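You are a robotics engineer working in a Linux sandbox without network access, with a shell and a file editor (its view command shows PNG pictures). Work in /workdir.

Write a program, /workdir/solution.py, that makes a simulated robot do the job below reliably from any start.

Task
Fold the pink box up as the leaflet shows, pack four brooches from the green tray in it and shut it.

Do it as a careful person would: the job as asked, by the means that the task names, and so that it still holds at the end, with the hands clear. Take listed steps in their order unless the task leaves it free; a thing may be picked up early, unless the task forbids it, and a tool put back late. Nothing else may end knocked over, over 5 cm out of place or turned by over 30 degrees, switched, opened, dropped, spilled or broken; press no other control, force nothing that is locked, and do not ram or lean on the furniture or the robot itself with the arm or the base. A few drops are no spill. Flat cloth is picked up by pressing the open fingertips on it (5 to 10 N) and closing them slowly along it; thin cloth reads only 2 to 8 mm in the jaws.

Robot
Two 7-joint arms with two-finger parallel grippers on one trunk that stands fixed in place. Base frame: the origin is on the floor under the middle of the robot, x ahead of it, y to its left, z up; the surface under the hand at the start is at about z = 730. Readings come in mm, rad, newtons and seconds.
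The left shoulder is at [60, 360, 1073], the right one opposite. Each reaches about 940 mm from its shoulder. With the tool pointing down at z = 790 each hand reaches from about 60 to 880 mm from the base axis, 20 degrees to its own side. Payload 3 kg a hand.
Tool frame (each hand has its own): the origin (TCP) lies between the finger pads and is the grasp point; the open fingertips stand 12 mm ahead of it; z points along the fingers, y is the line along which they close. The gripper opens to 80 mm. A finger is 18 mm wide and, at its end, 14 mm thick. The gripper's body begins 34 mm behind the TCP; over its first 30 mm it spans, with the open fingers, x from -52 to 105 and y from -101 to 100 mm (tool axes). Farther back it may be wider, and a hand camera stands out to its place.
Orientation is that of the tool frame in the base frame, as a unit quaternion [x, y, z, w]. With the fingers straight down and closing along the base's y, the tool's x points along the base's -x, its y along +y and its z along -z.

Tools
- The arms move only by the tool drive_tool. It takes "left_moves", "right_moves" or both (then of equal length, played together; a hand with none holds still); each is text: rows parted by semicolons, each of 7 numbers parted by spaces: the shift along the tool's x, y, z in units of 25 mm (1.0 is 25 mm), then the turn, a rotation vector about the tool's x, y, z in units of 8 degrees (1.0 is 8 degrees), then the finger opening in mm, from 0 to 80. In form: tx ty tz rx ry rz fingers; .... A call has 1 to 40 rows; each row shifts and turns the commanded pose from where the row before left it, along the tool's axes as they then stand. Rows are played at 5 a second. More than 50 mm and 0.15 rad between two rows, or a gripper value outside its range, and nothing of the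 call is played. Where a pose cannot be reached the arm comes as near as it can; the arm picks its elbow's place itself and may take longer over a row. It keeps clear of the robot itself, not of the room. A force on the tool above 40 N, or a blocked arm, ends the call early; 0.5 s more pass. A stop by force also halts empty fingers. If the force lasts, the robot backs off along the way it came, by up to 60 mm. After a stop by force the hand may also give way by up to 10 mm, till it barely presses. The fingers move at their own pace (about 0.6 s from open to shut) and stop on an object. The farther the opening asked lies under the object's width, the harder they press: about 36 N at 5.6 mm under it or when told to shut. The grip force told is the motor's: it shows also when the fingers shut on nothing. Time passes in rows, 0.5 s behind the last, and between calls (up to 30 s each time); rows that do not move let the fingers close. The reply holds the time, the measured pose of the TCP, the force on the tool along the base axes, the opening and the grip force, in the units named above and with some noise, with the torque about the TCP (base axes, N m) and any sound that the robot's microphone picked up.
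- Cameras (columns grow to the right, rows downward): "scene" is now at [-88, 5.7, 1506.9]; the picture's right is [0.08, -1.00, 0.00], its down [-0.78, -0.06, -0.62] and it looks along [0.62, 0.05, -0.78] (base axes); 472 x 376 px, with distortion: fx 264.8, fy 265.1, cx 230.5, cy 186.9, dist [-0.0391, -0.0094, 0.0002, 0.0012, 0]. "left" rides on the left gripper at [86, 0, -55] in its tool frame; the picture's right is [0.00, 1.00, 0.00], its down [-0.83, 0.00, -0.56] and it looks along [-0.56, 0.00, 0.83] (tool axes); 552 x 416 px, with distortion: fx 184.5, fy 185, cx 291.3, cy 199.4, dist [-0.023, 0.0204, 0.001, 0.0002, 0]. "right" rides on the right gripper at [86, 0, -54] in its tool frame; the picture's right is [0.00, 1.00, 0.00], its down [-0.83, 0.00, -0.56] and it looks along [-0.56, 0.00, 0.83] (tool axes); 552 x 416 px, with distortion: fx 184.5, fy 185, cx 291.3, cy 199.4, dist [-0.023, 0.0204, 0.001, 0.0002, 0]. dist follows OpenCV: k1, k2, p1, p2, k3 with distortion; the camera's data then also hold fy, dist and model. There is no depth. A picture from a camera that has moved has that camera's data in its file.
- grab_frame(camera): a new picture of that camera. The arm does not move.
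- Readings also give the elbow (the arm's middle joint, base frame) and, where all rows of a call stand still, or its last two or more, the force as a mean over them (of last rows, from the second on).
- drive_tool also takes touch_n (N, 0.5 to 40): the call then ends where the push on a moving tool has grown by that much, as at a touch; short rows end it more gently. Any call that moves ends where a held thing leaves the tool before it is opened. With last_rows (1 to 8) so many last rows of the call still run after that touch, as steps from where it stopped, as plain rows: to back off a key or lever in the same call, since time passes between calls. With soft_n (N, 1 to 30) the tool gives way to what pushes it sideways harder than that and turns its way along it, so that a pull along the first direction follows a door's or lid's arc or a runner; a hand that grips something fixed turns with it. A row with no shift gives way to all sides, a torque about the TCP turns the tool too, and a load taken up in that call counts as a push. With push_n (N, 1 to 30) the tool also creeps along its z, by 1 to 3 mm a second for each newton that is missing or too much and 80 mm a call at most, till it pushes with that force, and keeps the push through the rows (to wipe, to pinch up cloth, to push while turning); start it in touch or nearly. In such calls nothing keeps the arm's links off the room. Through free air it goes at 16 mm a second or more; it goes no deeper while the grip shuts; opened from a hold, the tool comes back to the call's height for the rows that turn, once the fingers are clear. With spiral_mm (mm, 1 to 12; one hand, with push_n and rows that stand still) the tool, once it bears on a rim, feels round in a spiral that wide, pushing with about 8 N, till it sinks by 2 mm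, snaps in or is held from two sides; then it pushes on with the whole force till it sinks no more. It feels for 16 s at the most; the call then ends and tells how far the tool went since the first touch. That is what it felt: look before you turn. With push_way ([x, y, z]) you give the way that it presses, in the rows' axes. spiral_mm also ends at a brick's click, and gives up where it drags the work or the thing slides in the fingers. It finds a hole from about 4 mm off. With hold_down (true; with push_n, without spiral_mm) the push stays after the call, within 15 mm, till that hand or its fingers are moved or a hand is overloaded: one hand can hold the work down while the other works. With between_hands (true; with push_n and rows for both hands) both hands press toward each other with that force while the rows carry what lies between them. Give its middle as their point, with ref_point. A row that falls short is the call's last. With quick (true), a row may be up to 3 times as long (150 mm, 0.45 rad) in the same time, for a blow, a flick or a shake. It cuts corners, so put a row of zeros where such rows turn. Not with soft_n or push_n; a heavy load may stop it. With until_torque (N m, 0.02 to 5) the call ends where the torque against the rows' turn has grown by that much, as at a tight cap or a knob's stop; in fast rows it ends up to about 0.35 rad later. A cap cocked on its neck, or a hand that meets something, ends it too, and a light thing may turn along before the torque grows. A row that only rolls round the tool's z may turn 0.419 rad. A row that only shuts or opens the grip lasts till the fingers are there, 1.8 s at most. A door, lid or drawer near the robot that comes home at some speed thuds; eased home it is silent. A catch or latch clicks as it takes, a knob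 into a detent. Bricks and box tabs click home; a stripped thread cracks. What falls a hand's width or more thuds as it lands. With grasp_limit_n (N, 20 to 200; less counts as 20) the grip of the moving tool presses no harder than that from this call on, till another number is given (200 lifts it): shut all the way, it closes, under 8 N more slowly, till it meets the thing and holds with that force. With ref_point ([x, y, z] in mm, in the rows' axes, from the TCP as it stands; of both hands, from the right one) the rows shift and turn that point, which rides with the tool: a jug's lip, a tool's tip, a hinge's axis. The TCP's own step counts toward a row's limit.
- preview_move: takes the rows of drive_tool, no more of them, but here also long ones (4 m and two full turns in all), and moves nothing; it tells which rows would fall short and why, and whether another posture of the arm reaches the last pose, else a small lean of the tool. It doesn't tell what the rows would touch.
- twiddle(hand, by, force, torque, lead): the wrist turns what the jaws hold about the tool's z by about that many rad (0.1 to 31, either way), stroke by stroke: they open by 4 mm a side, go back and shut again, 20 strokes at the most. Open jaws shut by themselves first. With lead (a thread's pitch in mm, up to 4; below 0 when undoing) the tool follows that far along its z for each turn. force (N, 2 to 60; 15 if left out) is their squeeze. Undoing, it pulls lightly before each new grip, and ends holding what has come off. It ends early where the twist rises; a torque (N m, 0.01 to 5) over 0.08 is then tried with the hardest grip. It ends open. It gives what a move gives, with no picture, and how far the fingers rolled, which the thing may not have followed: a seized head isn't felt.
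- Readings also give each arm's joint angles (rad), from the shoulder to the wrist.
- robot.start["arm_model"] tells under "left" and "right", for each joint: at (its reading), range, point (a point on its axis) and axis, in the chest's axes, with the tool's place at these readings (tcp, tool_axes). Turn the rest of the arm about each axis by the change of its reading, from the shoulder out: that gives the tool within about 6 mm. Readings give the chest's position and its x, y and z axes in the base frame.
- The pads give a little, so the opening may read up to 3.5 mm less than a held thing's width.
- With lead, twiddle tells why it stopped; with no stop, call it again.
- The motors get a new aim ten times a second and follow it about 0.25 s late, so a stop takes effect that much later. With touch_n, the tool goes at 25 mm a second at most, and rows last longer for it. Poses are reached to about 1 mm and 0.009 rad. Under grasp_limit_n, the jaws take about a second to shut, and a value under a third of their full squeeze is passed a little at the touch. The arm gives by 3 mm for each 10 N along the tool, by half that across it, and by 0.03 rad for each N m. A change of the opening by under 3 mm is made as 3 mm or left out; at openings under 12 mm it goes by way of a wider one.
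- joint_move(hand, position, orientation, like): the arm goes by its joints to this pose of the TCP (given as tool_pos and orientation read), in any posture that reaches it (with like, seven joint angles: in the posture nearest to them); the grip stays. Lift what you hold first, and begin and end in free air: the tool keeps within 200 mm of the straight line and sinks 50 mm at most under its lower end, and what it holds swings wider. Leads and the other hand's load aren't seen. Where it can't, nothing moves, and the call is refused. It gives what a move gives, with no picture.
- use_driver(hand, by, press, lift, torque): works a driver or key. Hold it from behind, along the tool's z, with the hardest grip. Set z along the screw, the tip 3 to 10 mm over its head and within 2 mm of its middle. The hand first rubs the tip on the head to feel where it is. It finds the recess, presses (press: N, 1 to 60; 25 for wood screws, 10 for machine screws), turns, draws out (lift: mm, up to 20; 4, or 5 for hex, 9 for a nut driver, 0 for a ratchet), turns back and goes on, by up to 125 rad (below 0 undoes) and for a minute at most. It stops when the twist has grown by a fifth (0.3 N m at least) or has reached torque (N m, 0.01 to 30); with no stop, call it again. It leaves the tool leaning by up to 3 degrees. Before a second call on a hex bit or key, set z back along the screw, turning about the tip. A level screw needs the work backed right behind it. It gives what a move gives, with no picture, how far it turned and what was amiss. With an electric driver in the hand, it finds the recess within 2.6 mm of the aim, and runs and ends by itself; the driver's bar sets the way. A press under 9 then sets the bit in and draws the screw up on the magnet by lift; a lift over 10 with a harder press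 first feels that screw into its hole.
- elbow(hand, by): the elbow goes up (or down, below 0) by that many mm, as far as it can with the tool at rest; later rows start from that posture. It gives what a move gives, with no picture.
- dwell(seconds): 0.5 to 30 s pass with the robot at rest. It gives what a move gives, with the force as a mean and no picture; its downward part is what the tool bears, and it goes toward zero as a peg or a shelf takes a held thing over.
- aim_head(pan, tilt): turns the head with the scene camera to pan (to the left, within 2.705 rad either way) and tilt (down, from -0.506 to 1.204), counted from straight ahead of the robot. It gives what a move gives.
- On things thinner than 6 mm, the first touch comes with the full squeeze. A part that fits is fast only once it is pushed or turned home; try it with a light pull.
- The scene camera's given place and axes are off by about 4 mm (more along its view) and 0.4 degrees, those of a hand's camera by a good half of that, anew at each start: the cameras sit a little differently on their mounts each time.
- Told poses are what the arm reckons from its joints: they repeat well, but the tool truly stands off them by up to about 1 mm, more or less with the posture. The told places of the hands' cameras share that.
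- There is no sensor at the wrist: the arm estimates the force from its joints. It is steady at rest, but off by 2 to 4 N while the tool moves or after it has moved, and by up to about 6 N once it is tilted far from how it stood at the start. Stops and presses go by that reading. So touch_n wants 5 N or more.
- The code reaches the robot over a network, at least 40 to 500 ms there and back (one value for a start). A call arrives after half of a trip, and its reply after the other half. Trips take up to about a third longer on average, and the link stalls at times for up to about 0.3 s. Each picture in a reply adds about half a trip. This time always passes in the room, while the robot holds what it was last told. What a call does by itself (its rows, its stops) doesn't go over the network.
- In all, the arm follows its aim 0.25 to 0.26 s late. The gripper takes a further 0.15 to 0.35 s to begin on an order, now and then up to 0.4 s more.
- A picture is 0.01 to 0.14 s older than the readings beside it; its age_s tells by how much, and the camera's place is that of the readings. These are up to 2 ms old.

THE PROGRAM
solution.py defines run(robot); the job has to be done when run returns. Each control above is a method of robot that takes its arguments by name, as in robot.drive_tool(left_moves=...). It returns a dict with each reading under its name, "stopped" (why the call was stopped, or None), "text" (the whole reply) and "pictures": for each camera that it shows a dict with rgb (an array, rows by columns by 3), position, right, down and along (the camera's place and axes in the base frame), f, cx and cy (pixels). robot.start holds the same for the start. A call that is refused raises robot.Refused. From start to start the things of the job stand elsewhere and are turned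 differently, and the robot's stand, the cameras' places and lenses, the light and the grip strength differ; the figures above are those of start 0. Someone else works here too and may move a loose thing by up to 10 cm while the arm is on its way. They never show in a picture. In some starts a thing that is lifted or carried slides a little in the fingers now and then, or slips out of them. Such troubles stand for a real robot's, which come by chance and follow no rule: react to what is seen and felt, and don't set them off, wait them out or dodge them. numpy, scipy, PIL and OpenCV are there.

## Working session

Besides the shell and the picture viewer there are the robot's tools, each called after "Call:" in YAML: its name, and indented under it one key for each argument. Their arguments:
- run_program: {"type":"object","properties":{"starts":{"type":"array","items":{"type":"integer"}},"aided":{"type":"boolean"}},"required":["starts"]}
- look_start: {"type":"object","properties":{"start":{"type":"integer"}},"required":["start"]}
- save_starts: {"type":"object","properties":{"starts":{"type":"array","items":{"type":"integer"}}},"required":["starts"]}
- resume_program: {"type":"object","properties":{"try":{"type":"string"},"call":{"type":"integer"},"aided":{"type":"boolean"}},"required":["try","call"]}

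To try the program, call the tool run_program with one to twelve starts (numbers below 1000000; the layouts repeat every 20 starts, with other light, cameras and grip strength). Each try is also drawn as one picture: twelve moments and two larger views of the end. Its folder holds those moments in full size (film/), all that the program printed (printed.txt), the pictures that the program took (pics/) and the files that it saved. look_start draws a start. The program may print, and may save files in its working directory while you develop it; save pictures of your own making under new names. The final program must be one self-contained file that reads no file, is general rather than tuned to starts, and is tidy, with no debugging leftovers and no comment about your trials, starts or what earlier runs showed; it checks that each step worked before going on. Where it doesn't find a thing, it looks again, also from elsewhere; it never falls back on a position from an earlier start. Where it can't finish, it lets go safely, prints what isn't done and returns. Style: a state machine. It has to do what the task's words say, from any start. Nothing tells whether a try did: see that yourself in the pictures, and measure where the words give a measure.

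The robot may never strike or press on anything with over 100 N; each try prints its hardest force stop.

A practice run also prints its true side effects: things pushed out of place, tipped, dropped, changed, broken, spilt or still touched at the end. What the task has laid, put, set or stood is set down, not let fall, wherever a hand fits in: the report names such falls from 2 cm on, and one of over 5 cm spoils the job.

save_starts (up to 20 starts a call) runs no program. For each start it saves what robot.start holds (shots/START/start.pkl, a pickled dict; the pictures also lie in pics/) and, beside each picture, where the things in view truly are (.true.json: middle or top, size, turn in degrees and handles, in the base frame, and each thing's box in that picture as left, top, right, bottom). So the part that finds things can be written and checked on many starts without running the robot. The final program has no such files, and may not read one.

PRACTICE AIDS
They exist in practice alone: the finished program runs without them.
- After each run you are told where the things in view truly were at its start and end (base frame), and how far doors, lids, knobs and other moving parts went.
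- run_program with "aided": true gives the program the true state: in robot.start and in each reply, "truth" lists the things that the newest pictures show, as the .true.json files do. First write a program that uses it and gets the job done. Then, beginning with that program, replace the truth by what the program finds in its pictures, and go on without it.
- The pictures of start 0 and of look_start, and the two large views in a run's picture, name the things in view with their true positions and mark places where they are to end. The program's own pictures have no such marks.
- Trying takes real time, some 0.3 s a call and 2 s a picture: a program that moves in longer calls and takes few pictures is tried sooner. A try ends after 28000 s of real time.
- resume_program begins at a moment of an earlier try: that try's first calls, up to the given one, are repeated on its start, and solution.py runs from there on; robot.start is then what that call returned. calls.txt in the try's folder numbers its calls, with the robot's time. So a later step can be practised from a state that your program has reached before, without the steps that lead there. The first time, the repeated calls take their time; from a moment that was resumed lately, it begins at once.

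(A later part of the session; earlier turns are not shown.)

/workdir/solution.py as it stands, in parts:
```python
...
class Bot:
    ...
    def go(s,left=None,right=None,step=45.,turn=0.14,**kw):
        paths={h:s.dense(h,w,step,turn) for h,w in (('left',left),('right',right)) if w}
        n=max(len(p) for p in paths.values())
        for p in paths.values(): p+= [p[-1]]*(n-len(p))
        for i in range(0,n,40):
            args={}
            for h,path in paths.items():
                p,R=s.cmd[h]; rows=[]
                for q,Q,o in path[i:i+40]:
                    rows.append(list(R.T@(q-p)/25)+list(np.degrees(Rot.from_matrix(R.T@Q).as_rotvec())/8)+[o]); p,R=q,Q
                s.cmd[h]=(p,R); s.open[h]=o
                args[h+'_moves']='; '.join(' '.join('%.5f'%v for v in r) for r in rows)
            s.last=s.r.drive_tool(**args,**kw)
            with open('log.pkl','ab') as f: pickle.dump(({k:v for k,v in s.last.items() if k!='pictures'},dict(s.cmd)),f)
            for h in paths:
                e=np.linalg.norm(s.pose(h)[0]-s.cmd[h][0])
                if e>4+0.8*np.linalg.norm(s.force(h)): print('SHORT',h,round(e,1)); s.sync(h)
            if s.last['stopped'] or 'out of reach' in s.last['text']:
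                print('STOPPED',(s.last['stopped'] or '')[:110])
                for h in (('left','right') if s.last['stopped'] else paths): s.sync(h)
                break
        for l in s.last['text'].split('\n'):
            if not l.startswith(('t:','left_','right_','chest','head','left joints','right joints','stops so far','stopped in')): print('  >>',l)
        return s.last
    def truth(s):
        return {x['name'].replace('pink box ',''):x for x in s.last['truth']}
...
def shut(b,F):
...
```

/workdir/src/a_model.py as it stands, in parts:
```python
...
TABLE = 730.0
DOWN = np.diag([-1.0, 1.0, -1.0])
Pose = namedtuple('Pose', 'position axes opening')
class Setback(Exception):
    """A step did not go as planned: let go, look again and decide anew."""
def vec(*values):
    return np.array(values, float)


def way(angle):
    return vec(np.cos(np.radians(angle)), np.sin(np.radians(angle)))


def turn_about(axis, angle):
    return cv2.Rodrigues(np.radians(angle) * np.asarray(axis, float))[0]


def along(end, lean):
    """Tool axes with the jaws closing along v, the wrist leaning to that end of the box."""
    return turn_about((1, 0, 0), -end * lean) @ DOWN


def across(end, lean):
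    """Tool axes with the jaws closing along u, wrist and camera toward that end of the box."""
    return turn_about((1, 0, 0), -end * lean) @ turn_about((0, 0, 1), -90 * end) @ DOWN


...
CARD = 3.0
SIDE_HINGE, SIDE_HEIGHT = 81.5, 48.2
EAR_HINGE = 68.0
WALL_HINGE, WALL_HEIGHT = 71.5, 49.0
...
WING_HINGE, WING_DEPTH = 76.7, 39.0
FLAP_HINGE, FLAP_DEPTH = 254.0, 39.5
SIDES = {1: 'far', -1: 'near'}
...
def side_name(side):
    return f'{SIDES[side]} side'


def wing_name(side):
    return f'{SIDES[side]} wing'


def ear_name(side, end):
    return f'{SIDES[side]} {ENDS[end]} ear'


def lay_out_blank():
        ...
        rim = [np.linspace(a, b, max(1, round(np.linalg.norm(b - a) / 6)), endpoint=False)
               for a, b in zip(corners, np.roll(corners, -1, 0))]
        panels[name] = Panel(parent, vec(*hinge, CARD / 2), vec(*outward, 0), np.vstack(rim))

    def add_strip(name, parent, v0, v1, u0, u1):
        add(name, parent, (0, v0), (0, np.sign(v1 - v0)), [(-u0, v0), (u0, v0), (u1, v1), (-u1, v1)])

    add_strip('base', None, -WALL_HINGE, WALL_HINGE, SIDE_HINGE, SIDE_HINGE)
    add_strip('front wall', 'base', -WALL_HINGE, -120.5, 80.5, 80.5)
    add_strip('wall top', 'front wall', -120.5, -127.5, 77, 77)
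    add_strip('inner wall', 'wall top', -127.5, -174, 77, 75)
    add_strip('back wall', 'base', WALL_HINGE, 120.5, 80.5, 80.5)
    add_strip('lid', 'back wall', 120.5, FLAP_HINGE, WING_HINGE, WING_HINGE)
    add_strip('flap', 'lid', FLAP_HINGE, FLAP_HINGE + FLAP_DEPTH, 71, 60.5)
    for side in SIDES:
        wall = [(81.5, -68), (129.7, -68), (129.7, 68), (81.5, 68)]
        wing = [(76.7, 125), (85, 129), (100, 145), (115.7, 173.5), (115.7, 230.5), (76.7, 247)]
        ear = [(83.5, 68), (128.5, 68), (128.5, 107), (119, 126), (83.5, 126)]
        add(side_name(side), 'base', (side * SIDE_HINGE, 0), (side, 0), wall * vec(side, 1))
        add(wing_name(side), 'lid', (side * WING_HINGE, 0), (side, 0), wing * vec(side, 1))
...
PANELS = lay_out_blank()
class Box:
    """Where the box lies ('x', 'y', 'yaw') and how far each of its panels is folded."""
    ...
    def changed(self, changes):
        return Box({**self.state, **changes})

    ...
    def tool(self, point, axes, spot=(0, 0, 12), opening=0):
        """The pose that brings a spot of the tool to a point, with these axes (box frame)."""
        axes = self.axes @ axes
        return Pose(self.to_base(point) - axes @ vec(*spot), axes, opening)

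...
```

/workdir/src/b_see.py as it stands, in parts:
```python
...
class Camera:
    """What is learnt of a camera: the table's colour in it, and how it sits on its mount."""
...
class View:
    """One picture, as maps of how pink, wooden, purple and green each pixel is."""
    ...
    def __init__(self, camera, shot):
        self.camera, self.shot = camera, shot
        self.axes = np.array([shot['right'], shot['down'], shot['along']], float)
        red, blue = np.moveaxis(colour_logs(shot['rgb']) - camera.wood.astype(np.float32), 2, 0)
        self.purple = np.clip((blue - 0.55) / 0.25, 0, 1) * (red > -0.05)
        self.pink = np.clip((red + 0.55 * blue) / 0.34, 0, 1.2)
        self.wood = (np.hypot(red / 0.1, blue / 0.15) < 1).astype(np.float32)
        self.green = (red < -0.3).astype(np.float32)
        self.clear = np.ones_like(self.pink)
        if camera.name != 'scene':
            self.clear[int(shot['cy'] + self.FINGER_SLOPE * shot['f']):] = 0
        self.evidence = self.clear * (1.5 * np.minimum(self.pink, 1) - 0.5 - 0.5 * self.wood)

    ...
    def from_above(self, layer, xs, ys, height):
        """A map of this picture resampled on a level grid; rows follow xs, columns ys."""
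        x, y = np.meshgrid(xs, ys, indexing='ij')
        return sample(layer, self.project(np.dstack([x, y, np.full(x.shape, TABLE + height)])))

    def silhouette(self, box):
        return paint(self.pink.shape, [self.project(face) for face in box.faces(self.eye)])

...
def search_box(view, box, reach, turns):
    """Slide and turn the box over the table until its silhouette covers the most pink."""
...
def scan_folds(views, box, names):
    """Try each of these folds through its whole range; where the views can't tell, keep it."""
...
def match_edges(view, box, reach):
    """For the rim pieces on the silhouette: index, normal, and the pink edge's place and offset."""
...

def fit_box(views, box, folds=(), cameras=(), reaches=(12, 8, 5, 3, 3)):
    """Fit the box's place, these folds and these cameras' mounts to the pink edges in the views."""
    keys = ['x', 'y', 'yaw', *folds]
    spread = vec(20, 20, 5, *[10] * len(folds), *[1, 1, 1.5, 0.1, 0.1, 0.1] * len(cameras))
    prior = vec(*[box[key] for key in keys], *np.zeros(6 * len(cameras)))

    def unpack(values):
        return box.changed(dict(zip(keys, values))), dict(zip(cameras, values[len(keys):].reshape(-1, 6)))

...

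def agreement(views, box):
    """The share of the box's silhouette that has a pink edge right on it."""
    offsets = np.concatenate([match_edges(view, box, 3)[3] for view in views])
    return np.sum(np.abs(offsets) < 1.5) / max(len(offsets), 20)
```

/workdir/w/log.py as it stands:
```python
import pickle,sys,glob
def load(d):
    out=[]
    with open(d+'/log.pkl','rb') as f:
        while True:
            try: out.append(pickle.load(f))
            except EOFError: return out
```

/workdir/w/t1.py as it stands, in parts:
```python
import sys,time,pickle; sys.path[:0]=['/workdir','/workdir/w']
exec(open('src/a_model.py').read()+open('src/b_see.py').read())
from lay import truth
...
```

```bash
cd /workdir/src; python3 - <<'E'
s=open('b_see.py').read()
s=s.replace("self.green = (red < -0.3).astype(np.float32)","self.green = ((red < -0.33) & (blue < 0.03)).astype(np.float32)")
old=s[s.index('def fit_box('):s.index('    def unpack(')]
s=s.replace(old,'''def fit_box(views, box, folds, cameras=(), reaches=(12, 8, 5, 3, 3)):
    """Fit the box's place, its folds (name: leeway) and these cameras' mounts to the pink edges."""
    keys = ['x', 'y', 'yaw', *folds]
    spread = vec(20, 20, 5, *folds.values(), *[1, 1, 1.5, 0.1, 0.1, 0.1] * len(cameras))
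    prior = vec(*[box[key] for key in keys], *np.zeros(6 * len(cameras)))

''')
s=s[:s.index('def agreement(')]+'''def agreement(views, box):
    """The share of the box's silhouette that has a pink edge right on it."""
    offsets = np.concatenate([match_edges(view, box, 3)[3] for view in views])
    return np.sum(np.abs(offsets) < 1.5) / max(len(offsets), 20)


def misfit(view, box):
    """Mean width in pixels of bare table inside the box's silhouette and of pink just outside it."""
    shape = view.silhouette(box)
    core, near, far = cv2.erode(shape, disc(3)), cv2.dilate(shape, disc(3)), cv2.dilate(shape, disc(15))
    wrong = core * view.wood + (far - near) * (view.pink > 0.7) * (view.purple < 0.5)
    return (wrong * view.clear).sum() / max(((near - core) * view.clear).sum() / 6, 100)


def disc(radius):
    return cv2.getStructuringElement(cv2.MORPH_ELLIPSE, (2 * radius + 1,) * 2)


def find_table_edge(view):
    """The x at which the table top begins."""
    xs, ys = np.arange(150, 900, 2), np.arange(-200, 500, 4)
    top = np.uint8(view.from_above(np.maximum(view.wood, view.pink), xs, ys, 0) > 0.5)
    return float(np.median(xs[cv2.erode(top, np.ones((30, 1), np.uint8), anchor=(0, 0)).argmax(0)]))


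def find_tray(view):
    """The points (x, y) that the green tray covers; none where it is not in sight."""
    xs, ys = np.arange(250, 1000, 4), np.arange(-700, 700, 4)
    green = np.uint8(view.from_above(view.green, xs, ys, 7) > 0.5)
    green = cv2.morphologyEx(cv2.morphologyEx(green, cv2.MORPH_OPEN, disc(1)), cv2.MORPH_CLOSE, disc(6))
    count, labels, stats, _ = cv2.connectedComponentsWithStats(green)
    if count < 2 or stats[1:, cv2.CC_STAT_AREA].max() < 300:
        return np.zeros((0, 2))
    rows, columns = np.nonzero(labels == 1 + stats[1:, cv2.CC_STAT_AREA].argmax())
    return np.stack([xs[rows], ys[columns]], 1).astype(float)


BROOCH_RADIUS, BROOCH_MIDDLE = 18.5, 15.0


def find_brooches(view, around, reach):
    """The middles of the round purple things that lie within reach of a point."""
    cell = 1.0
    xs, ys = (np.arange(middle - reach, middle + reach, cell) for middle in around[:2])
    purple = view.from_above(view.purple * view.clear, xs, ys, BROOCH_MIDDLE)
    size = round(BROOCH_RADIUS / cell)
    cover = cv2.filter2D(purple, -1, np.float32(disc(size + 1)) / disc(size + 1).sum())
    found = []
    while cover.max() > 0.4:
        row, column = np.unravel_index(cover.argmax(), cover.shape)
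        distance = np.hypot(*np.meshgrid(xs - xs[row], ys - ys[column], indexing='ij'))
        weight = purple * (distance < BROOCH_RADIUS + 5)
        found.append(vec(weight.sum(1) @ xs / weight.sum(), weight.sum(0) @ ys / weight.sum(), TABLE))
        cover[distance < 1.7 * BROOCH_RADIUS] = 0
    return found


'''
open('b_see.py','w').write(s)
E
cat > c_arms.py <<'E'
# ------------------------------------------------------------------- motion

HANDS = {1: 'left', -1: 'right'}


def lifted(pose, by):
    return pose._replace(position=pose.position + vec(0, 0, by))


class Arms:
    """Drives the hands through waypoints and remembers where each was last sent."""

    def __init__(self, robot):
        self.robot, self.reply = robot, robot.start
        self.aim = {hand: self.measured(hand) for hand in HANDS.values()}

    def measured(self, hand):
        return Pose(vec(*self.reply[f'{hand}_tool_pos']),
                    Rotation.from_quat(self.reply[f'{hand}_orientation']).as_matrix(),
                    float(np.clip(self.reply[f'{hand}_opening'], 0, 80)))

    def opening(self, hand):
        return self.measured(hand).opening

    def force(self, hand):
        return vec(*self.reply[f'{hand}_contact_force'])

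    def lag(self, hand):
        """How far the hand stands off its aim: the arm gives way under load."""
        return self.measured(hand).position - self.aim[hand].position

    def settle(self, *hands):
        """Count further moves of these hands from where they stand."""
        for hand in hands:
            self.aim[hand] = self.measured(hand)._replace(opening=self.aim[hand].opening)

    def path(self, hand, waypoints, step, turn):
        last, poses = self.aim[hand], []
        for goal in waypoints:
            shift, twist = goal.position - last.position, Rotation.from_matrix(last.axes.T @ goal.axes).as_rotvec()
            count = max(1, int(np.ceil(max(np.linalg.norm(shift) / step,
                                           np.degrees(np.linalg.norm(twist)) / turn) - 1e-6)))
            poses += [Pose(last.position + shift * share, last.axes @ Rotation.from_rotvec(twist * share).as_matrix(),
                           goal.opening) for share in np.arange(1, count + 1) / count]
            last = goal
        return poses

    def rows(self, hand, poses):
        rows = []
        for last, pose in zip([self.aim[hand], *poses], poses):
            twist = np.degrees(Rotation.from_matrix(last.axes.T @ pose.axes).as_rotvec())
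            row = [*(pose.position - last.position) @ last.axes / 25, *twist / 8, pose.opening]
            rows.append(' '.join(f'{number:.5f}' for number in row))
        return '; '.join(rows)

    def move(self, left=(), right=(), step=45, turn=8, may_stop=False, **options):
        """Play the waypoints of both hands together; tell whether they ran to their end."""
        paths = {hand: self.path(hand, waypoints, step, turn)
                 for hand, waypoints in (('left', left), ('right', right)) if waypoints}
        length = max(map(len, paths.values()))
        for first in range(0, length, 40):
            parts = {hand: (path + path[-1:] * length)[first:min(first + 40, length)] for hand, path in paths.items()}
            try:
                self.reply = self.robot.drive_tool(
                    **{f'{hand}_moves': self.rows(hand, part) for hand, part in parts.items()}, **options)
            except self.robot.Refused as refusal:
                raise Setback(f'a move was refused ({refusal})') from None
            self.aim.update({hand: part[-1] for hand, part in parts.items()})
            short = [hand for hand in parts
                     if np.linalg.norm(self.lag(hand)) > 5 + 0.8 * np.linalg.norm(self.force(hand))]
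            if self.reply['stopped'] or short:
                self.settle(*(HANDS.values() if self.reply['stopped'] and not may_stop else parts))
                if may_stop:
                    return False
                raise Setback(self.reply['stopped'] or f'the {short[0]} hand fell short')
        return True

    def one(self, hand, waypoints, **options):
        return self.move(**{hand: waypoints}, **options)

    def grip(self, hand, opening, **options):
        """Set the jaws where the hand stands and tell how wide they ended."""
        self.one(hand, [self.aim[hand]._replace(opening=opening)] * 3, **options)
        return self.opening(hand)


E
cat > d_job.py <<'E'
# ------------------------------------------------------------------ the job

Crease = namedtuple('Crease', 'name depth outward lifter pusher')


class Job:
    """A state machine: each state does one step, and 'assess' looks at the result and picks the next."""

    TRIES = 4

    def __init__(self, robot):
        self.robot, self.arms = robot, Arms(robot)
        over_table = (self.arms.aim['left'].position + self.arms.aim['right'].position) / 2
        self.cameras = {name: Camera(name, shot, over_table) for name, shot in robot.start['pictures'].items()}
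        self.box = self.tray = self.table_edge = None
        self.touched = []
        self.calibrated = False
        self.pinched_ears = set()
        self.packed = 0
        self.tries = Counter()

    def run(self):
        state = (self.survey,)
        while state:
            self.tries[state] += state != (self.assess,)
            if self.tries[state] > self.TRIES:
                break
            try:
                state = state[0](*state[1:])
            except Setback as setback:
                print(f'{state[0].__name__}: {setback}')
                self.let_go()
                state = (self.survey,) if state[0] in (self.survey, self.assess) else (self.assess,)

    def let_go(self):
        for hand in HANDS.values():
            if self.arms.aim[hand].opening < 30 and self.arms.opening(hand) > 1:
                self.arms.grip(hand, self.arms.opening(hand) + 14, may_stop=True)
        self.arms.move(**{hand: [lifted(aim, max(0, TABLE + 180 - aim.position[2]))]
                          for hand, aim in self.arms.aim.items()}, step=15, may_stop=True)

    # ---- looking

    def view(self, name):
        return View(self.cameras[name], self.robot.grab_frame(camera=name)['pictures'][name])

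    def survey(self):
        """Find the box, the tray and the table's edge in the head's picture."""
        view = self.view('scene')
        self.table_edge, self.tray = find_table_edge(view), find_tray(view)
        guess = self.box or Box({'x': self.table_edge + 200, 'y': 0, 'yaw': 0})
        self.box = fit_box([view], search_box(view, guess, 400, range(-180, 180, 4)), {}, reaches=(4, 3, 3))
        if agreement([view], self.box) < 0.5 or not len(self.tray):
            raise Setback('the box or the tray is not in sight')
        return (self.assess,)

    def parked(self, axes=across(-1, 20)):
        return self.box.tool((-20, -200, 160), axes)

    def overview(self):
        """Both hands' pictures of the box, the left one from above the part being worked on."""
        at_lid = self.locked() and self.box['back wall'] < 15
        above = self.box.tool((0, 160 if at_lid else 50, 210), across(1, 0))
        self.arms.move(right=[self.parked()._replace(opening=0)])
        self.arms.move(left=[above])
        return [self.view('left'), self.view('right')]

    def fit(self, views, box):
        leeway = {name: 10 if name in self.touched else 1.5 for name in PANELS
                  if name in self.touched or box[name] > 5}
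        box = fit_box(views, box, {name: 1 for name in leeway}, reaches=(12, 6))
        return fit_box(views, scan_folds(views, box, self.touched), leeway, reaches=(8, 5, 3, 3))

    def locate(self):
        for _ in range(3):
            views = self.overview()
            box = self.fit(views, self.box)
            for _ in range(2):
                if misfit(views[0], box) > 1:
                    box = self.fit(views, search_box(views[0], box, 130, range(-30, 31, 3)))
            moved = np.linalg.norm(box.origin - self.box.origin)
            if misfit(views[0], box) <= 1 and agreement(views[:1], box) > 0.4:
                self.box = box
                if moved < 40:
                    self.touched = []
                    return views
        raise Setback('the box is not where it was')

    def confirm(self, hand='left'):
        """A last look before the touch: someone may have moved the box."""
        view = self.view(hand)
        if misfit(view, self.box) > (1.5 if self.calibrated else 5):
            raise Setback('the box has been moved')

    def calibrate(self):
        """Learn how the hands' cameras sit, from pictures of the flat blank taken from three sides."""
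        views = self.views
        self.arms.move(left=[self.box.tool((-10, 70, 210), along(1, 0))])
        views = [*views, self.view('left')]
        cameras = [self.cameras[hand] for hand in HANDS.values()]
        box = fit_box(views, self.box, {}, cameras, reaches=(12, 8, 5, 3, 3, 3))
        if min(agreement([view], box) for view in views) < 0.6:
            for camera in cameras:
                camera.mount = np.zeros(6)
            raise Setback('the pictures of the blank disagree')
        self.box, self.calibrated = box, True
        return self.decide()

    # ---- deciding

    def locked(self):
        return self.box['front wall'] > 80

    def assess(self):
        self.views = self.locate()
        return self.decide()

    def decide(self):
        """The first step that is not done yet."""
        box = self.box
        if box['back wall'] < 15 and not self.well_placed():
            return self.slide_box, self.locked()
        if not self.calibrated:
            return (self.calibrate,)
        if not self.locked():
            for side in SIDES:
                if box[side_name(side)] < 80:
                    return self.fold_side, side
            for side in SIDES:
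                for end in (-1, 1):
                    if box[ear_name(side, end)] < 50:
                        return self.fold_ear, side, end
            return (self.lock_front,)
        if box['back wall'] < 15:
            for side in SIDES:
                if box[wing_name(side)] < 82:
                    return self.fold_wing, side
            if box['flap'] < 55:
                return (self.fold_flap,)
            return (self.raise_back_wall,)
        if self.packed < 4:
            return self.pack_brooch, self.packed
        if box['lid'] < 80:
            return (self.shut_lid,)
        print('The box is folded, packed and shut.')
        return None

    def expect(self, folds):
        self.touched += [name for name in folds if name not in self.touched]
        self.box = self.box.changed(folds)

    # ---- placing the box

    def work_place(self):
        """Square to the table's near edge, where both hands reach it, and clear of the tray."""
        x = self.table_edge + 100
        least, room = (90, 110) if self.locked() else (160, 240)
        in_the_way = self.tray[self.tray[:, 0] < x + 160, 1]
        return self.box.changed({'x': x, 'y': max([least, *in_the_way + room]), 'yaw': 0})

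    def well_placed(self):
        slack = 2 if self.box[side_name(1)] > 5 and not self.locked() or self.box[wing_name(1)] > 5 else 1
        shift = np.abs(self.work_place().origin - self.box.origin)
        return shift[0] < 12 * slack and shift[1] < 20 * slack and abs(self.box['yaw']) < 4 * slack

    def slide_box(self, _):
        """Press on the lid with open jaws and draw the box to its work place."""
        arms, start, goal = self.arms, self.box, self.work_place()

        def press(box, z):
            return box.tool((0, 187, z), across(1, 0), opening=80)

        arms.move(left=[press(start, 70)])
        self.confirm()
        arms.move(left=[press(start, 12)], step=20)
        arms.settle('left')
        arms.move(left=[press(start, -3)], step=3)
        halfway = goal.changed({'y': max(start['y'], goal['y'])})
        arms.move(left=[press(halfway, -3), press(goal, -3)], step=10, turn=2)
        self.box = goal
        arms.move(left=[press(goal, 12), press(goal, 100)], step=20)
        return (self.assess,)

    # ---- creasing a panel

    def lift_edge(self, crease):
        """Feel for a flat panel's free edge, and lift it on the fingertip until the fold has set."""
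        arms, depth, at = self.arms, crease.depth, crease.lifter
        arms.move(left=[at(-14, 10)], step=30)
        arms.settle('left')
        arms.move(left=[at(-14, 0)], step=2)
        skim = arms.lag('left')[2] - CARD + 1
        arms.move(left=[at(-14, 8), at(depth + 9, 8)], step=12)
        z = skim - arms.lag('left')[2]
        arms.move(left=[at(depth + 9, z + 2), at(depth + 8, z)], step=1.5)
        free_lag, free_force, push = arms.lag('left'), arms.force('left'), 0
        for out in np.arange(depth + 6, depth - 13, -2):
            if push < 3:
                z -= 0.6 * np.clip(z + arms.lag('left')[2] - skim, -1, 1)
            arms.move(left=[at(out, z)], step=2)
            push = (arms.force('left') - free_force + 4.5 * (arms.lag('left') - free_lag)) @ crease.outward / 2
            if push > 9:
                break
        else:
            raise Setback(f'the edge of the {crease.name} was not felt')
        give = arms.lag('left') @ crease.outward
        hinge = out + give - depth
        arms.move(left=[at(*on_panel(hinge, depth - max(give, 2.5), angle, z)) for angle in range(4, 57, 4)])
        arms.move(left=[at(*on_panel(hinge, depth + 9, 50)), at(hinge + depth + 18, 30)], step=8)
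        return hinge

    def crease(self, crease, holder, press, finish):
        """Fold a panel up and past its place, for it springs back, while the right hand holds the card down."""
        arms, depth, at = self.arms, crease.depth, crease.pusher
        flat = self.box[crease.name] < 18
        arms.move(left=[crease.lifter(-14, 80) if flat else at(depth + 18, 80)])
        arms.move(right=[self.parked(self.box.axes.T @ holder.axes), lifted(holder, 110), lifted(holder, 75)])
        self.confirm()
        self.touched.append(crease.name)
        arms.move(right=[lifted(holder, 8)], step=25)
        arms.settle('right')
        arms.move(right=[lifted(holder, -press)], step=3)
        hinge = self.lift_edge(crease) if flat else 0
        arms.move(left=[at(hinge + depth + out, z) for out, z in ((18, 24), (11, 12), (8, 4), (0, 4))], step=8)
        arms.move(left=[at(*on_panel(hinge, depth - 1.5, angle, -12)) for angle in range(24, 73, 6)])
        finish(hinge)
        arms.move(right=[lifted(holder, 10), lifted(holder, 100)], step=25)

    def press_over(self, crease, hinge, gap):
        """Lay a standing panel over inward until its edge is this near the card."""
        depth, at, z = crease.depth, crease.pusher, 0.66 * crease.depth
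        self.arms.move(left=[at(hinge, z), at(hinge - depth / 2, z), at(hinge - depth + 3, z - 3)], step=5)
        self.arms.move(left=[at(hinge - depth - 1, gap + 8), at(hinge - depth - 1, gap)], step=3)
        self.arms.move(left=[at(hinge - depth - 1, 24), at(hinge - depth / 2, depth),
                             at(hinge, depth + 12), at(hinge, 90)], step=10)

    def sideways(self, name, side, hinge, depth, lift_at, push_at):
        box = self.box

        def finger(v):
            return lambda out, z: box.tool((side * (hinge + out), v, z), across(1, 24), (9, -14 * side, 12))

        return Crease(name, depth, box.axes[:, 0] * side, finger(lift_at), finger(push_at))

    def fold_side(self, side):
        crease = self.sideways(side_name(side), side, SIDE_HINGE, SIDE_HEIGHT, 40, 60)
        holder = self.box.tool((-28 * side, -45, CARD), along(-1, 22), (0, -14, 12))
        self.crease(crease, holder, 12, lambda hinge: self.press_over(crease, hinge, 11))
        self.expect({crease.name: 88})
        return (self.assess,)

    def lid_holder(self):
        return self.box.tool((-10, 150, CARD), across(-1, 24), (8, 0, 12))

    def fold_wing(self, side):
        crease = self.sideways(wing_name(side), side, WING_HINGE, WING_DEPTH, 216, 216)
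        self.crease(crease, self.lid_holder(), 10.5, lambda hinge: self.press_over(crease, hinge, 6))
        self.expect({crease.name: 90})
        return (self.assess,)

    def fold_flap(self):
        """The flap is left a little open, so that it will bear on the front wall and keep the lid shut."""
        box, z = self.box, 0.66 * FLAP_DEPTH

        def lifter(out, z):
            return box.tool((40, FLAP_HINGE + out, z), DOWN, (0, -14, 12))

        def pusher(out, z):
            return box.tool((40, FLAP_HINGE + out, z), across(1, np.interp(out, [-30, 0], [24, 0])), (-9, 0, 12))

        def finish(hinge):
            self.arms.move(left=[pusher(hinge - 26.9, z)], step=3)
            self.arms.move(left=[pusher(hinge + FLAP_DEPTH, z), pusher(hinge + FLAP_DEPTH, 90)], step=10)

        self.crease(Crease('flap', FLAP_DEPTH, box.axes[:, 1], lifter, pusher), self.lid_holder(), 10.5, finish)
        self.expect({'flap': 70})
        return (self.assess,)

    # ---- ears and front wall

    def pinch_wall(self, hand):
        if not 0.3 < self.arms.grip(hand, 0) < 12:
            raise Setback('the wall is not between the jaws')

    def fold_ear(self, side, end):
        """One hand holds the side wall; the other sweeps the ear inward, its free finger outside the wall."""
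        arms, box, sweeper, holder = self.arms, self.box, HANDS[end], HANDS[-end]

        def hold(z, opening):
            return box.tool((side * SIDE_HINGE, -end * 38, z), across(-end, 20), (0, 0, 0), opening)

        def finger(u, v, z, opening):
            return box.tool((side * u, end * v, z), across(end, 20), (0, -side * end * (opening / 2 + 7), 12), opening)

        def sweep(angle, z=16):
            inward, outward = 40 * way(angle)[::-1]
            return finger(SIDE_HINGE - inward, EAR_HINGE + outward, z, np.interp(angle, [-20, 20, 90], [14, 20, 56]))

        above = {sweeper: sweep(-80, 90), holder: hold(95, 30)}
        arms.move(left=[above['left']])
        arms.move(right=[above['right']])
        self.confirm()
        self.touched.append(ear_name(side, end))
        arms.settle('left', 'right')
        arms.move(**{sweeper: [sweep(-80)], holder: [hold(34, 30)]}, step=20)
        self.pinch_wall(holder)
        arms.one(sweeper, [sweep(angle) for angle in range(-70, 131, 10)])
        if end == 1:
            arms.one(sweeper, [finger(70, 42, 16, 6)] * 3, step=5)
            arms.one(sweeper, [sweep(130)] * 3, step=20)
        arms.one(sweeper, [*map(sweep, (120, 105, 90, 75, 60)), sweep(60, 90)], step=20)
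        arms.one(holder, [hold(34, 30)] * 3 + [hold(95, 30)], step=15)
        self.expect({ear_name(side, end): 90 if end == 1 else 74})
        return (self.assess,)

    def lock_front(self):
        """Raise the front wall against the ears, roll the inner wall over them and press its tabs home."""
        arms, box, u = self.arms, self.box, 42

        def hold(z, opening):
            return box.tool((82, 40, z), across(1, 22), (0, 0, 0), opening)

        def finger(v, z, lean):
            return box.tool((u, v, z), along(-1, lean), (0, 14, 12))

        def raising(angle):
            out, up = 103 * way(angle)
            return finger(-WALL_HINGE - out - np.interp(angle, [10, 40], [1, 0]), up - 10.5,
                          np.interp(angle, [10, 40], [5, 25]))

        def rolling(angle):
            lean = np.interp(angle, [-60, -10, 90], [0, 22, 25])
            hinge = vec(-WALL_HINGE, 50.5) + 7 * way(np.clip(angle, 0, 90))
            normal = way(angle + 90)
            pad = hinge + 33 * way(angle) + normal * (1.5 + 7 * abs(way(lean) @ normal)) - 7 * way(lean)
            opening = np.clip((pad[0] + 73.5) / way(lean)[0], 40 if angle > 10 else 0, 80) if angle < 70 else 20
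            return box.tool((u, *pad), along(-1, lean), (0, opening / 2, 12), opening)

        def jaws(v, z, opening):
            return box.tool((u, v, z), DOWN, opening=opening)

        arms.move(left=[hold(95, 30)], right=[finger(-195, 120, 5), finger(-195, 70, 5)])
        self.confirm()
        self.touched += ['front wall']
        arms.settle('left', 'right')
        arms.move(left=[hold(34, 30)], right=[finger(-190, 15, 5)], step=20)
        self.pinch_wall('left')
        arms.move(left=[hold(54, 0)], right=[finger(-186, 4, 5)], step=5)
        arms.move(right=[raising(8)], step=3)
        arms.move(left=[hold(z, 0) for z in np.linspace(52, 33, 8)], right=[raising(a) for a in range(9, 31, 3)])
        arms.move(right=[raising(angle) for angle in range(33, 76, 3)])
        arms.move(right=[finger(-72.5, 82, 25)], step=4)
        arms.move(right=[rolling(angle) for angle in range(85, -1, -5)])
        arms.move(left=[hold(34, 30)] * 3 + [hold(90, 30), box.tool((82, 150, 120), across(1, 22), opening=30)], step=25)
        for first in (-5, -35):
            arc = [rolling(angle) for angle in range(first, first - 30, -5)]
            if not arms.move(right=arc, may_stop=True):
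                arms.move(right=arc[-1:], step=5)
        arms.move(right=[jaws(-62, 27, 22), jaws(-62, 11, 22)], step=3)
        arms.move(right=[jaws(-68, 11, 0)] * 3, step=3)
        print('   roll opening', arms.opening('right'))
        arms.move(right=[jaws(-68, 11, 30)] * 3 + [jaws(-68, 75, 30)], step=15)
        arms.move(right=[jaws(-66, 75, 0)] * 3 + [jaws(-66, 58, 0)], step=10)
        arms.move(right=[jaws(-66, 42, 0)], step=2)
        print('   press', arms.force('right'), 'click' in arms.reply['text'])
        arms.move(right=[jaws(-66, 58, 0), jaws(-66, 110, 0)], step=15)
        self.expect({'front wall': 90})
        self.box = self.box.changed({'wall top': 90, 'inner wall': 90,
                                     **{ear_name(side, -1): 90 for side in SIDES}})
        return (self.assess,)

    def raise_back_wall(self):
        """Tip the box by its front wall, slip a finger under the lid and swing lid and back wall up."""
        arms, box = self.arms, self.box

        def hold(tip, opening, up=0):
            turned = turn_about((1, 0, 0), tip)
            return box.tool(vec(0, -73, 0) + turned @ vec(0, 5, 34 + up), turned @ DOWN, (0, 0, 0), opening)

        def finger(v, z):
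            return box.tool((100, v, z), across(1, 30), (-9, 0, 12), 80)

        def swing(angle):
            return finger(*vec(WALL_HINGE, 1.5) + np.interp(angle, [12, 60, 80], [168, 158, 150]) * way(angle))

        arms.move(left=[finger(285, 100)], right=[hold(0, 30, 90), hold(0, 30, 60)])
        self.confirm()
        self.touched += ['back wall', 'lid']
        arms.settle('left', 'right')
        arms.move(left=[finger(285, 35)], right=[hold(0, 30)], step=20)
        self.pinch_wall('right')
        arms.move(right=[hold(tip, 0) for tip in range(2, 16, 2)])
        arms.move(left=[finger(236, 35)], step=15)
        arms.move(right=[hold(tip, 0) for tip in range(12, -1, -2)])
        arms.move(left=[swing(angle) for angle in range(16, 73, 4)])
        arms.move(left=[finger(v, z) for v, z in ((100, 120), (92, 90), (84, 65), (78, 60), (70, 58))], step=8)
        arms.move(left=[finger(100, 90), finger(160, 120), finger(230, 130), finger(250, 220)], step=15)
        arms.move(right=[hold(0, 30)] * 3 + [hold(0, 30, 70)], step=20)
        self.expect({'back wall': 36, 'lid': 0})
        return (self.assess,)

    # ---- packing

    def pack_brooch(self, number):
        raise SystemExit

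    def shut_lid(self):
        raise SystemExit


def on_panel(hinge, radius, angle, up=0):
    """Outward and upward place of a point on the underside of a panel that stands at this angle."""
    cos, sin = way(angle)
    return hinge + radius * cos + sin, 1.5 + radius * sin - 1.5 * cos + up


def run(robot):
    Job(robot).run()
E
cat > z_dev.py <<'E'


# ---- development wrapper
import pickle
np.set_printoptions(precision=1, suppress=True, linewidth=220)
TRUE = {'far side': 'right side', 'near side': 'left side', 'far front ear': 'right front ear', 'far back ear': 'right back ear',
        'near front ear': 'left front ear', 'near back ear': 'left back ear', 'far wing': 'right lid wing', 'near wing': 'left lid wing',
        'flap': 'lid flap'}
short = lambda k: ''.join(w[0] for w in k.split()) if ' ' in k else k


class Logged:
    def __init__(s, r): s.r, s.start, s.Refused, s.n, s.truth, s.job = r, r.start, r.Refused, 0, {}, None; s.note(r.start)
    def note(s, reply):
        for x in reply.get('truth') or []: s.truth[x['name'].replace('pink box ', '')] = x
        s.t = reply['t']
    def __getattr__(s, name):
        def call(**kw):
            reply = getattr(s.r, name)(**kw); s.n += 1; s.note(reply)
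            with open('log.pkl', 'ab') as f:
                pickle.dump(({k: v for k, v in reply.items() if k != 'pictures'},
                             {'call': name, 'n': s.n, 'aim': {h: tuple(p) for h, p in s.job.arms.aim.items()}, 'box': s.job.box and s.job.box.state,
                              'touched': list(s.job.touched), 'mounts': {k: c.mount for k, c in s.job.cameras.items()},
                              'wood': {k: c.wood for k, c in s.job.cameras.items()}}), f)
            return reply
        return call


def run(robot):
    r = Logged(robot)
    if RESUME: robot.start['pictures'] = {}
    job = r.job = Job(r)
    if RESUME:
        for k, (wood, mount) in RESUME['cameras'].items():
            c = job.cameras[k] = Camera.__new__(Camera); c.name, c.wood, c.mount = k, vec(*wood), vec(*mount)
        job.box = Box(RESUME['box']); job.calibrated = True; job.touched = RESUME['touched']; job.packed = RESUME.get('packed', 0)
        job.table_edge = RESUME['edge']; job.tray = find_tray(job.view('scene'))
        first = [job.survey]
        job.survey = lambda: (setattr(job, 'survey', first[0]), (job.assess,))[1]
    def report(tag):
        b, T = job.box, r.truth; x = T.get('pink box'); s = '[%d t%.0f] %s' % (r.n, r.t, tag)
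        if x: s += ' true %.0f %.0f y%.0f err %.1f %.1f %.1f |' % (*x['centre'][:2], x['yaw'], b['x'] - x['centre'][0], b['y'] - x['centre'][1], b['yaw'] - x['yaw'])
        else: s += ' at %.0f %.0f y%.1f |' % (b['x'], b['y'], b['yaw'])
        for k in PANELS:
            t = T.get(TRUE.get(k, k), {}).get('now', 0)
            if abs(t) > 1 or abs(b[k]) > 1: s += ' %s %.0f/%.0f' % (short(k), b[k], t)
        print(s)
    decide = job.decide
    def deciding():
        state = decide()
        report('%s m%.1f a%.2f' % (state and ' '.join([state[0].__name__, *map(str, state[1:])]), misfit(job.views[0], job.box), agreement(job.views, job.box)))
        if state and STOP and state[0].__name__ == STOP: return None
        return state
    job.decide = deciding
    try: job.run()
    except SystemExit: pass
    print({k: c.mount for k, c in job.cameras.items()}, job.table_edge)
E
cat > ../mk.sh <<'E'
#!/bin/bash
# mk.sh [final] | mk.sh dev STOP [run call]
cd /workdir
cat src/a_model.py src/b_see.py src/c_arms.py src/d_job.py > solution.py
if [ "$1" = dev ]; then cat src/z_dev.py >> solution.py; python3 w/resume.py "$2" $3 $4 >> solution.py; fi
python3 -m py_compile solution.py
E
chmod +x ../mk.sh; cat > ../w/resume.py <<'E'
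import sys,glob; sys.path.insert(0,'/workdir/w')
from log import load
print('STOP = %r'%sys.argv[1])
if len(sys.argv)<3: print('RESUME = None')
else:
    L=load(glob.glob('/workdir/runs/%s*'%sys.argv[2])[0]); m=L[int(sys.argv[3])][1]
    print('RESUME = %r'%{'cameras':{k:(list(map(float,m['wood'][k])),list(map(float,m['mounts'][k]))) for k in m['wood']},'box':{k:float(v) for k,v in m['box'].items()},'touched':m['touched'],'edge':m.get('edge',0),'packed':m.get('packed',0)})
E
sed -i "s/'touched': list(s.job.touched),/'touched': list(s.job.touched), 'edge': s.job.table_edge, 'packed': s.job.packed,/" z_dev.py
cd ..; ./mk.sh dev fold_ear; python3 - <<'E'
import sys; sys.path.insert(0,'/workdir/w')
from log import load
L=load('/workdir/runs/045_start17'); print([t['name'] for t in L[-1][0]['truth']])
E
```

```text
['pink box', 'pink box inside', 'pink box lid', 'pink box wall top', 'pink box front wall', 'pink box lid flap', 'pink box right lid wing', 'pink box left lid wing', 'pink box back wall', 'pink box right back ear', 'pink box left back ear', 'pink box left side', 'green tray', 'box leaflet']
```

```bash
cd /workdir; cat > w/fake.py <<'E'
"""smoke test: ideal arms, synthetic pictures"""
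import sys,pickle,copy,os; sys.path[:0]=['/workdir','/workdir/w']
import numpy as np
src=open('/workdir/solution.py').read(); exec(src); os.chdir('/tmp')
class Fake:
    class Refused(Exception): pass
    def __init__(s,i):
        s.start=pickle.load(open('/workdir/shots/%d/start.pkl'%i,'rb')); s.pics=dict(s.start['pictures']); s.t=0; s.trace=[]
        s.pose={h:[vec(*s.start[h+'_tool_pos']),Rotation.from_quat(s.start[h+'_orientation']).as_matrix(),80] for h in ('left','right')}
    def reply(s,**k):
        r={'t':s.t,'stopped':None,'text':'','pictures':{}}
        for h,(p,R,o) in s.pose.items():
            r.update({h+'_tool_pos':p,h+'_orientation':Rotation.from_matrix(R).as_quat(),h+'_opening':max(o,2),h+'_contact_force':np.random.randn(3)*30})
        return {**r,**k}
    def drive_tool(s,**k):
        for h in s.pose:
            if h+'_moves' in k:
                rows=k[h+'_moves'].split(';'); assert len(rows)<=40
                for row in rows:
                    x=vec(*map(float,row.split())); p,R,_=s.pose[h]
                    assert np.linalg.norm(x[:3])*25<=50 and np.radians(np.linalg.norm(x[3:6])*8)<=0.15 and 0<=x[6]<=80
                    s.pose[h]=[p+R@x[:3]*25,R@Rotation.from_rotvec(np.radians(x[3:6]*8)).as_matrix(),x[6]]
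        s.t+=0.2*len(rows)+0.9
        return s.reply()
    def grab_frame(s,camera):
        s.t+=0.5; shot=dict(s.pics[camera])
        if camera!='scene':
            p,R,_=s.pose[camera]; shot.update(position=p+R@vec(86,0,-55),right=R@vec(0,1,0),down=R@vec(-.829,0,-.559),along=R@vec(-.559,0,.829))
            job=sys._getframe().f_back
            while 'self' not in job.f_locals or not isinstance(job.f_locals['self'],Job): job=job.f_back
            job=job.f_locals['self']; m=View(job.cameras[camera],shot).silhouette(job.box)[...,None]
            shot['rgb']=np.uint8(m*vec(190,125,128)+(1-m)*vec(190,152,110))
        return s.reply(pictures={camera:shot})
STOP=''
run(Fake(int(sys.argv[1])))
E
time python3 w/fake.py 5 | cut -c1-200
```

```text
[5 t8] slide_box False m0.0 a1.00 at 512 181 y26.8 |
[15 t24] calibrate m0.0 a1.00 at 438 159 y-0.0 |
[17 t28] fold_side 1 m0.0 a1.00 at 438 160 y-0.0 |
[39 t78] fold_side -1 m0.0 a1.00 at 438 160 y0.0 | fs 87/0
[65 t131] fold_ear 1 -1 m0.0 a1.00 at 438 159 y0.0 | fs 86/0 ns 87/0
[77 t153] fold_ear 1 1 m0.0 a0.99 at 438 159 y0.1 | fs 86/0 ffe 73/0 ns 86/0
[91 t178] fold_ear -1 -1 m0.0 a1.00 at 438 159 y0.1 | fs 85/0 fbe 88/0 ffe 73/0 ns 85/0
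[103 t200] fold_ear -1 1 m0.0 a0.98 at 438 158 y0.1 | fs 84/0 fbe 88/0 ffe 73/0 ns 84/0 nfe 76/0
[117 t226] lock_front m0.0 a0.95 at 438 158 y0.1 | fs 84/0 fbe 88/0 ffe 73/0 ns 84/0 nbe 89/0 nfe 76/0
   roll opening 2.0
   press [ 30.5 -23.7 -26.3] False
[140 t276] lock_front m0.0 a0.95 at 438 158 y0.1 | fw 78/0 wt 90/0 iw 90/0 fs 82/0 fbe 88/0 ffe 90/0 ns 83/0 nbe 88/0 nfe 90/0
   roll opening 2.0
   press [-0.7 -3.7 17.6] False
[163 t326] lock_front m0.0 a0.93 at 438 159 y0.0 | fw 76/0 wt 90/0 iw 90/0 fs 81/0 fbe 88/0 ffe 90/0 ns 82/0 nbe 88/0 nfe 90/0
   roll opening 2.0
   press [-26.7 -14.6 -47. ] False
[186 t376] fold_side 1 m0.0 a0.98 at 438 159 y0.0 | fw 75/0 wt 90/0 iw 90/0 fs 80/0 fbe 88/0 ffe 90/0 ns 81/0 nbe 88/0 nfe 90/0
[201 t410] lock_front m0.0 a0.88 at 438 158 y-0.0 | fw 73/0 wt 90/0 iw 90/0 fs 87/0 fbe 88/0 ffe 90/0 ns 81/0 nbe 88/0 nfe 90/0
   roll opening 2.0
   press [ 51.  -12.6 -29.3] False
[224 t460] slide_box True m0.0 a0.91 at 438 159 y0.0 | fw 85/0 wt 90/0 iw 90/0 fs 86/0 fbe 88/0 ffe 90/0 ns 80/0 nbe 88/0 nfe 90/0
[234 t474] fold_wing 1 m0.0 a0.90 at 438 90 y0.1 | fw 84/0 wt 90/0 iw 90/0 fs 86/0 fbe 88/0 ffe 90/0 ns 79/0 nbe 88/0 nfe 90/0
[259 t523] fold_wing -1 m0.0 a0.92 at 439 90 y0.2 | fw 83/0 wt 90/0 iw 90/0 fs 85/0 fw 89/0 fbe 88/0 ffe 90/0 ns 78/0 nbe 88/0 nfe 90/0
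[281 t568] fold_flap m0.0 a0.95 at 439 91 y0.3 | fw 82/0 wt 90/0 iw 90/0 fs 84/0 fw 88/0 fbe 88/0 ffe 90/0 ns 77/0 nw 89/0 nbe 88/0 nfe 90/0
[302 t616] raise_back_wall m0.0 a0.88 at 439 90 y0.3 | fw 82/0 wt 90/0 iw 90/0 flap 68/0 fs 83/0 fw 87/0 fbe 88/0 ffe 90/0 ns 76/0 nw 88/0 nbe 88/0 nfe 90/0
[317 t651] fold_side -1 m0.0 a0.88 at 438 89 y0.1 | fw 80/0 wt 90/0 iw 90/0 bw 36/0 flap 68/0 fs 82/0 fw 87/0 fbe 88/0 ffe 90/0 ns 76/0 nw 88/0 nbe 88/0 nfe 90/0
[332 t685] lock_front m0.0 a0.91 at 438 89 y0.1 | fw 78/0 wt 90/0 iw 90/0 bw 35/0 flap 68/0 fs 81/0 fw 87/0 fbe 88/0 ffe 90/0 ns 87/0 nw 87/0 nbe 88/0 nfe 90/0
{'scene': array([0., 0., 0., 0., 0., 0.]), 'right': array([-0.2,  0.1,  1.2, -0. ,  0. ,  0. ]), 'left': array([ 0.3, -0.1,  1.2, -0. , -0. , -0. ])} 338.0
real	0m29.868s
user	0m28.814s
sys	0m0.494s
```

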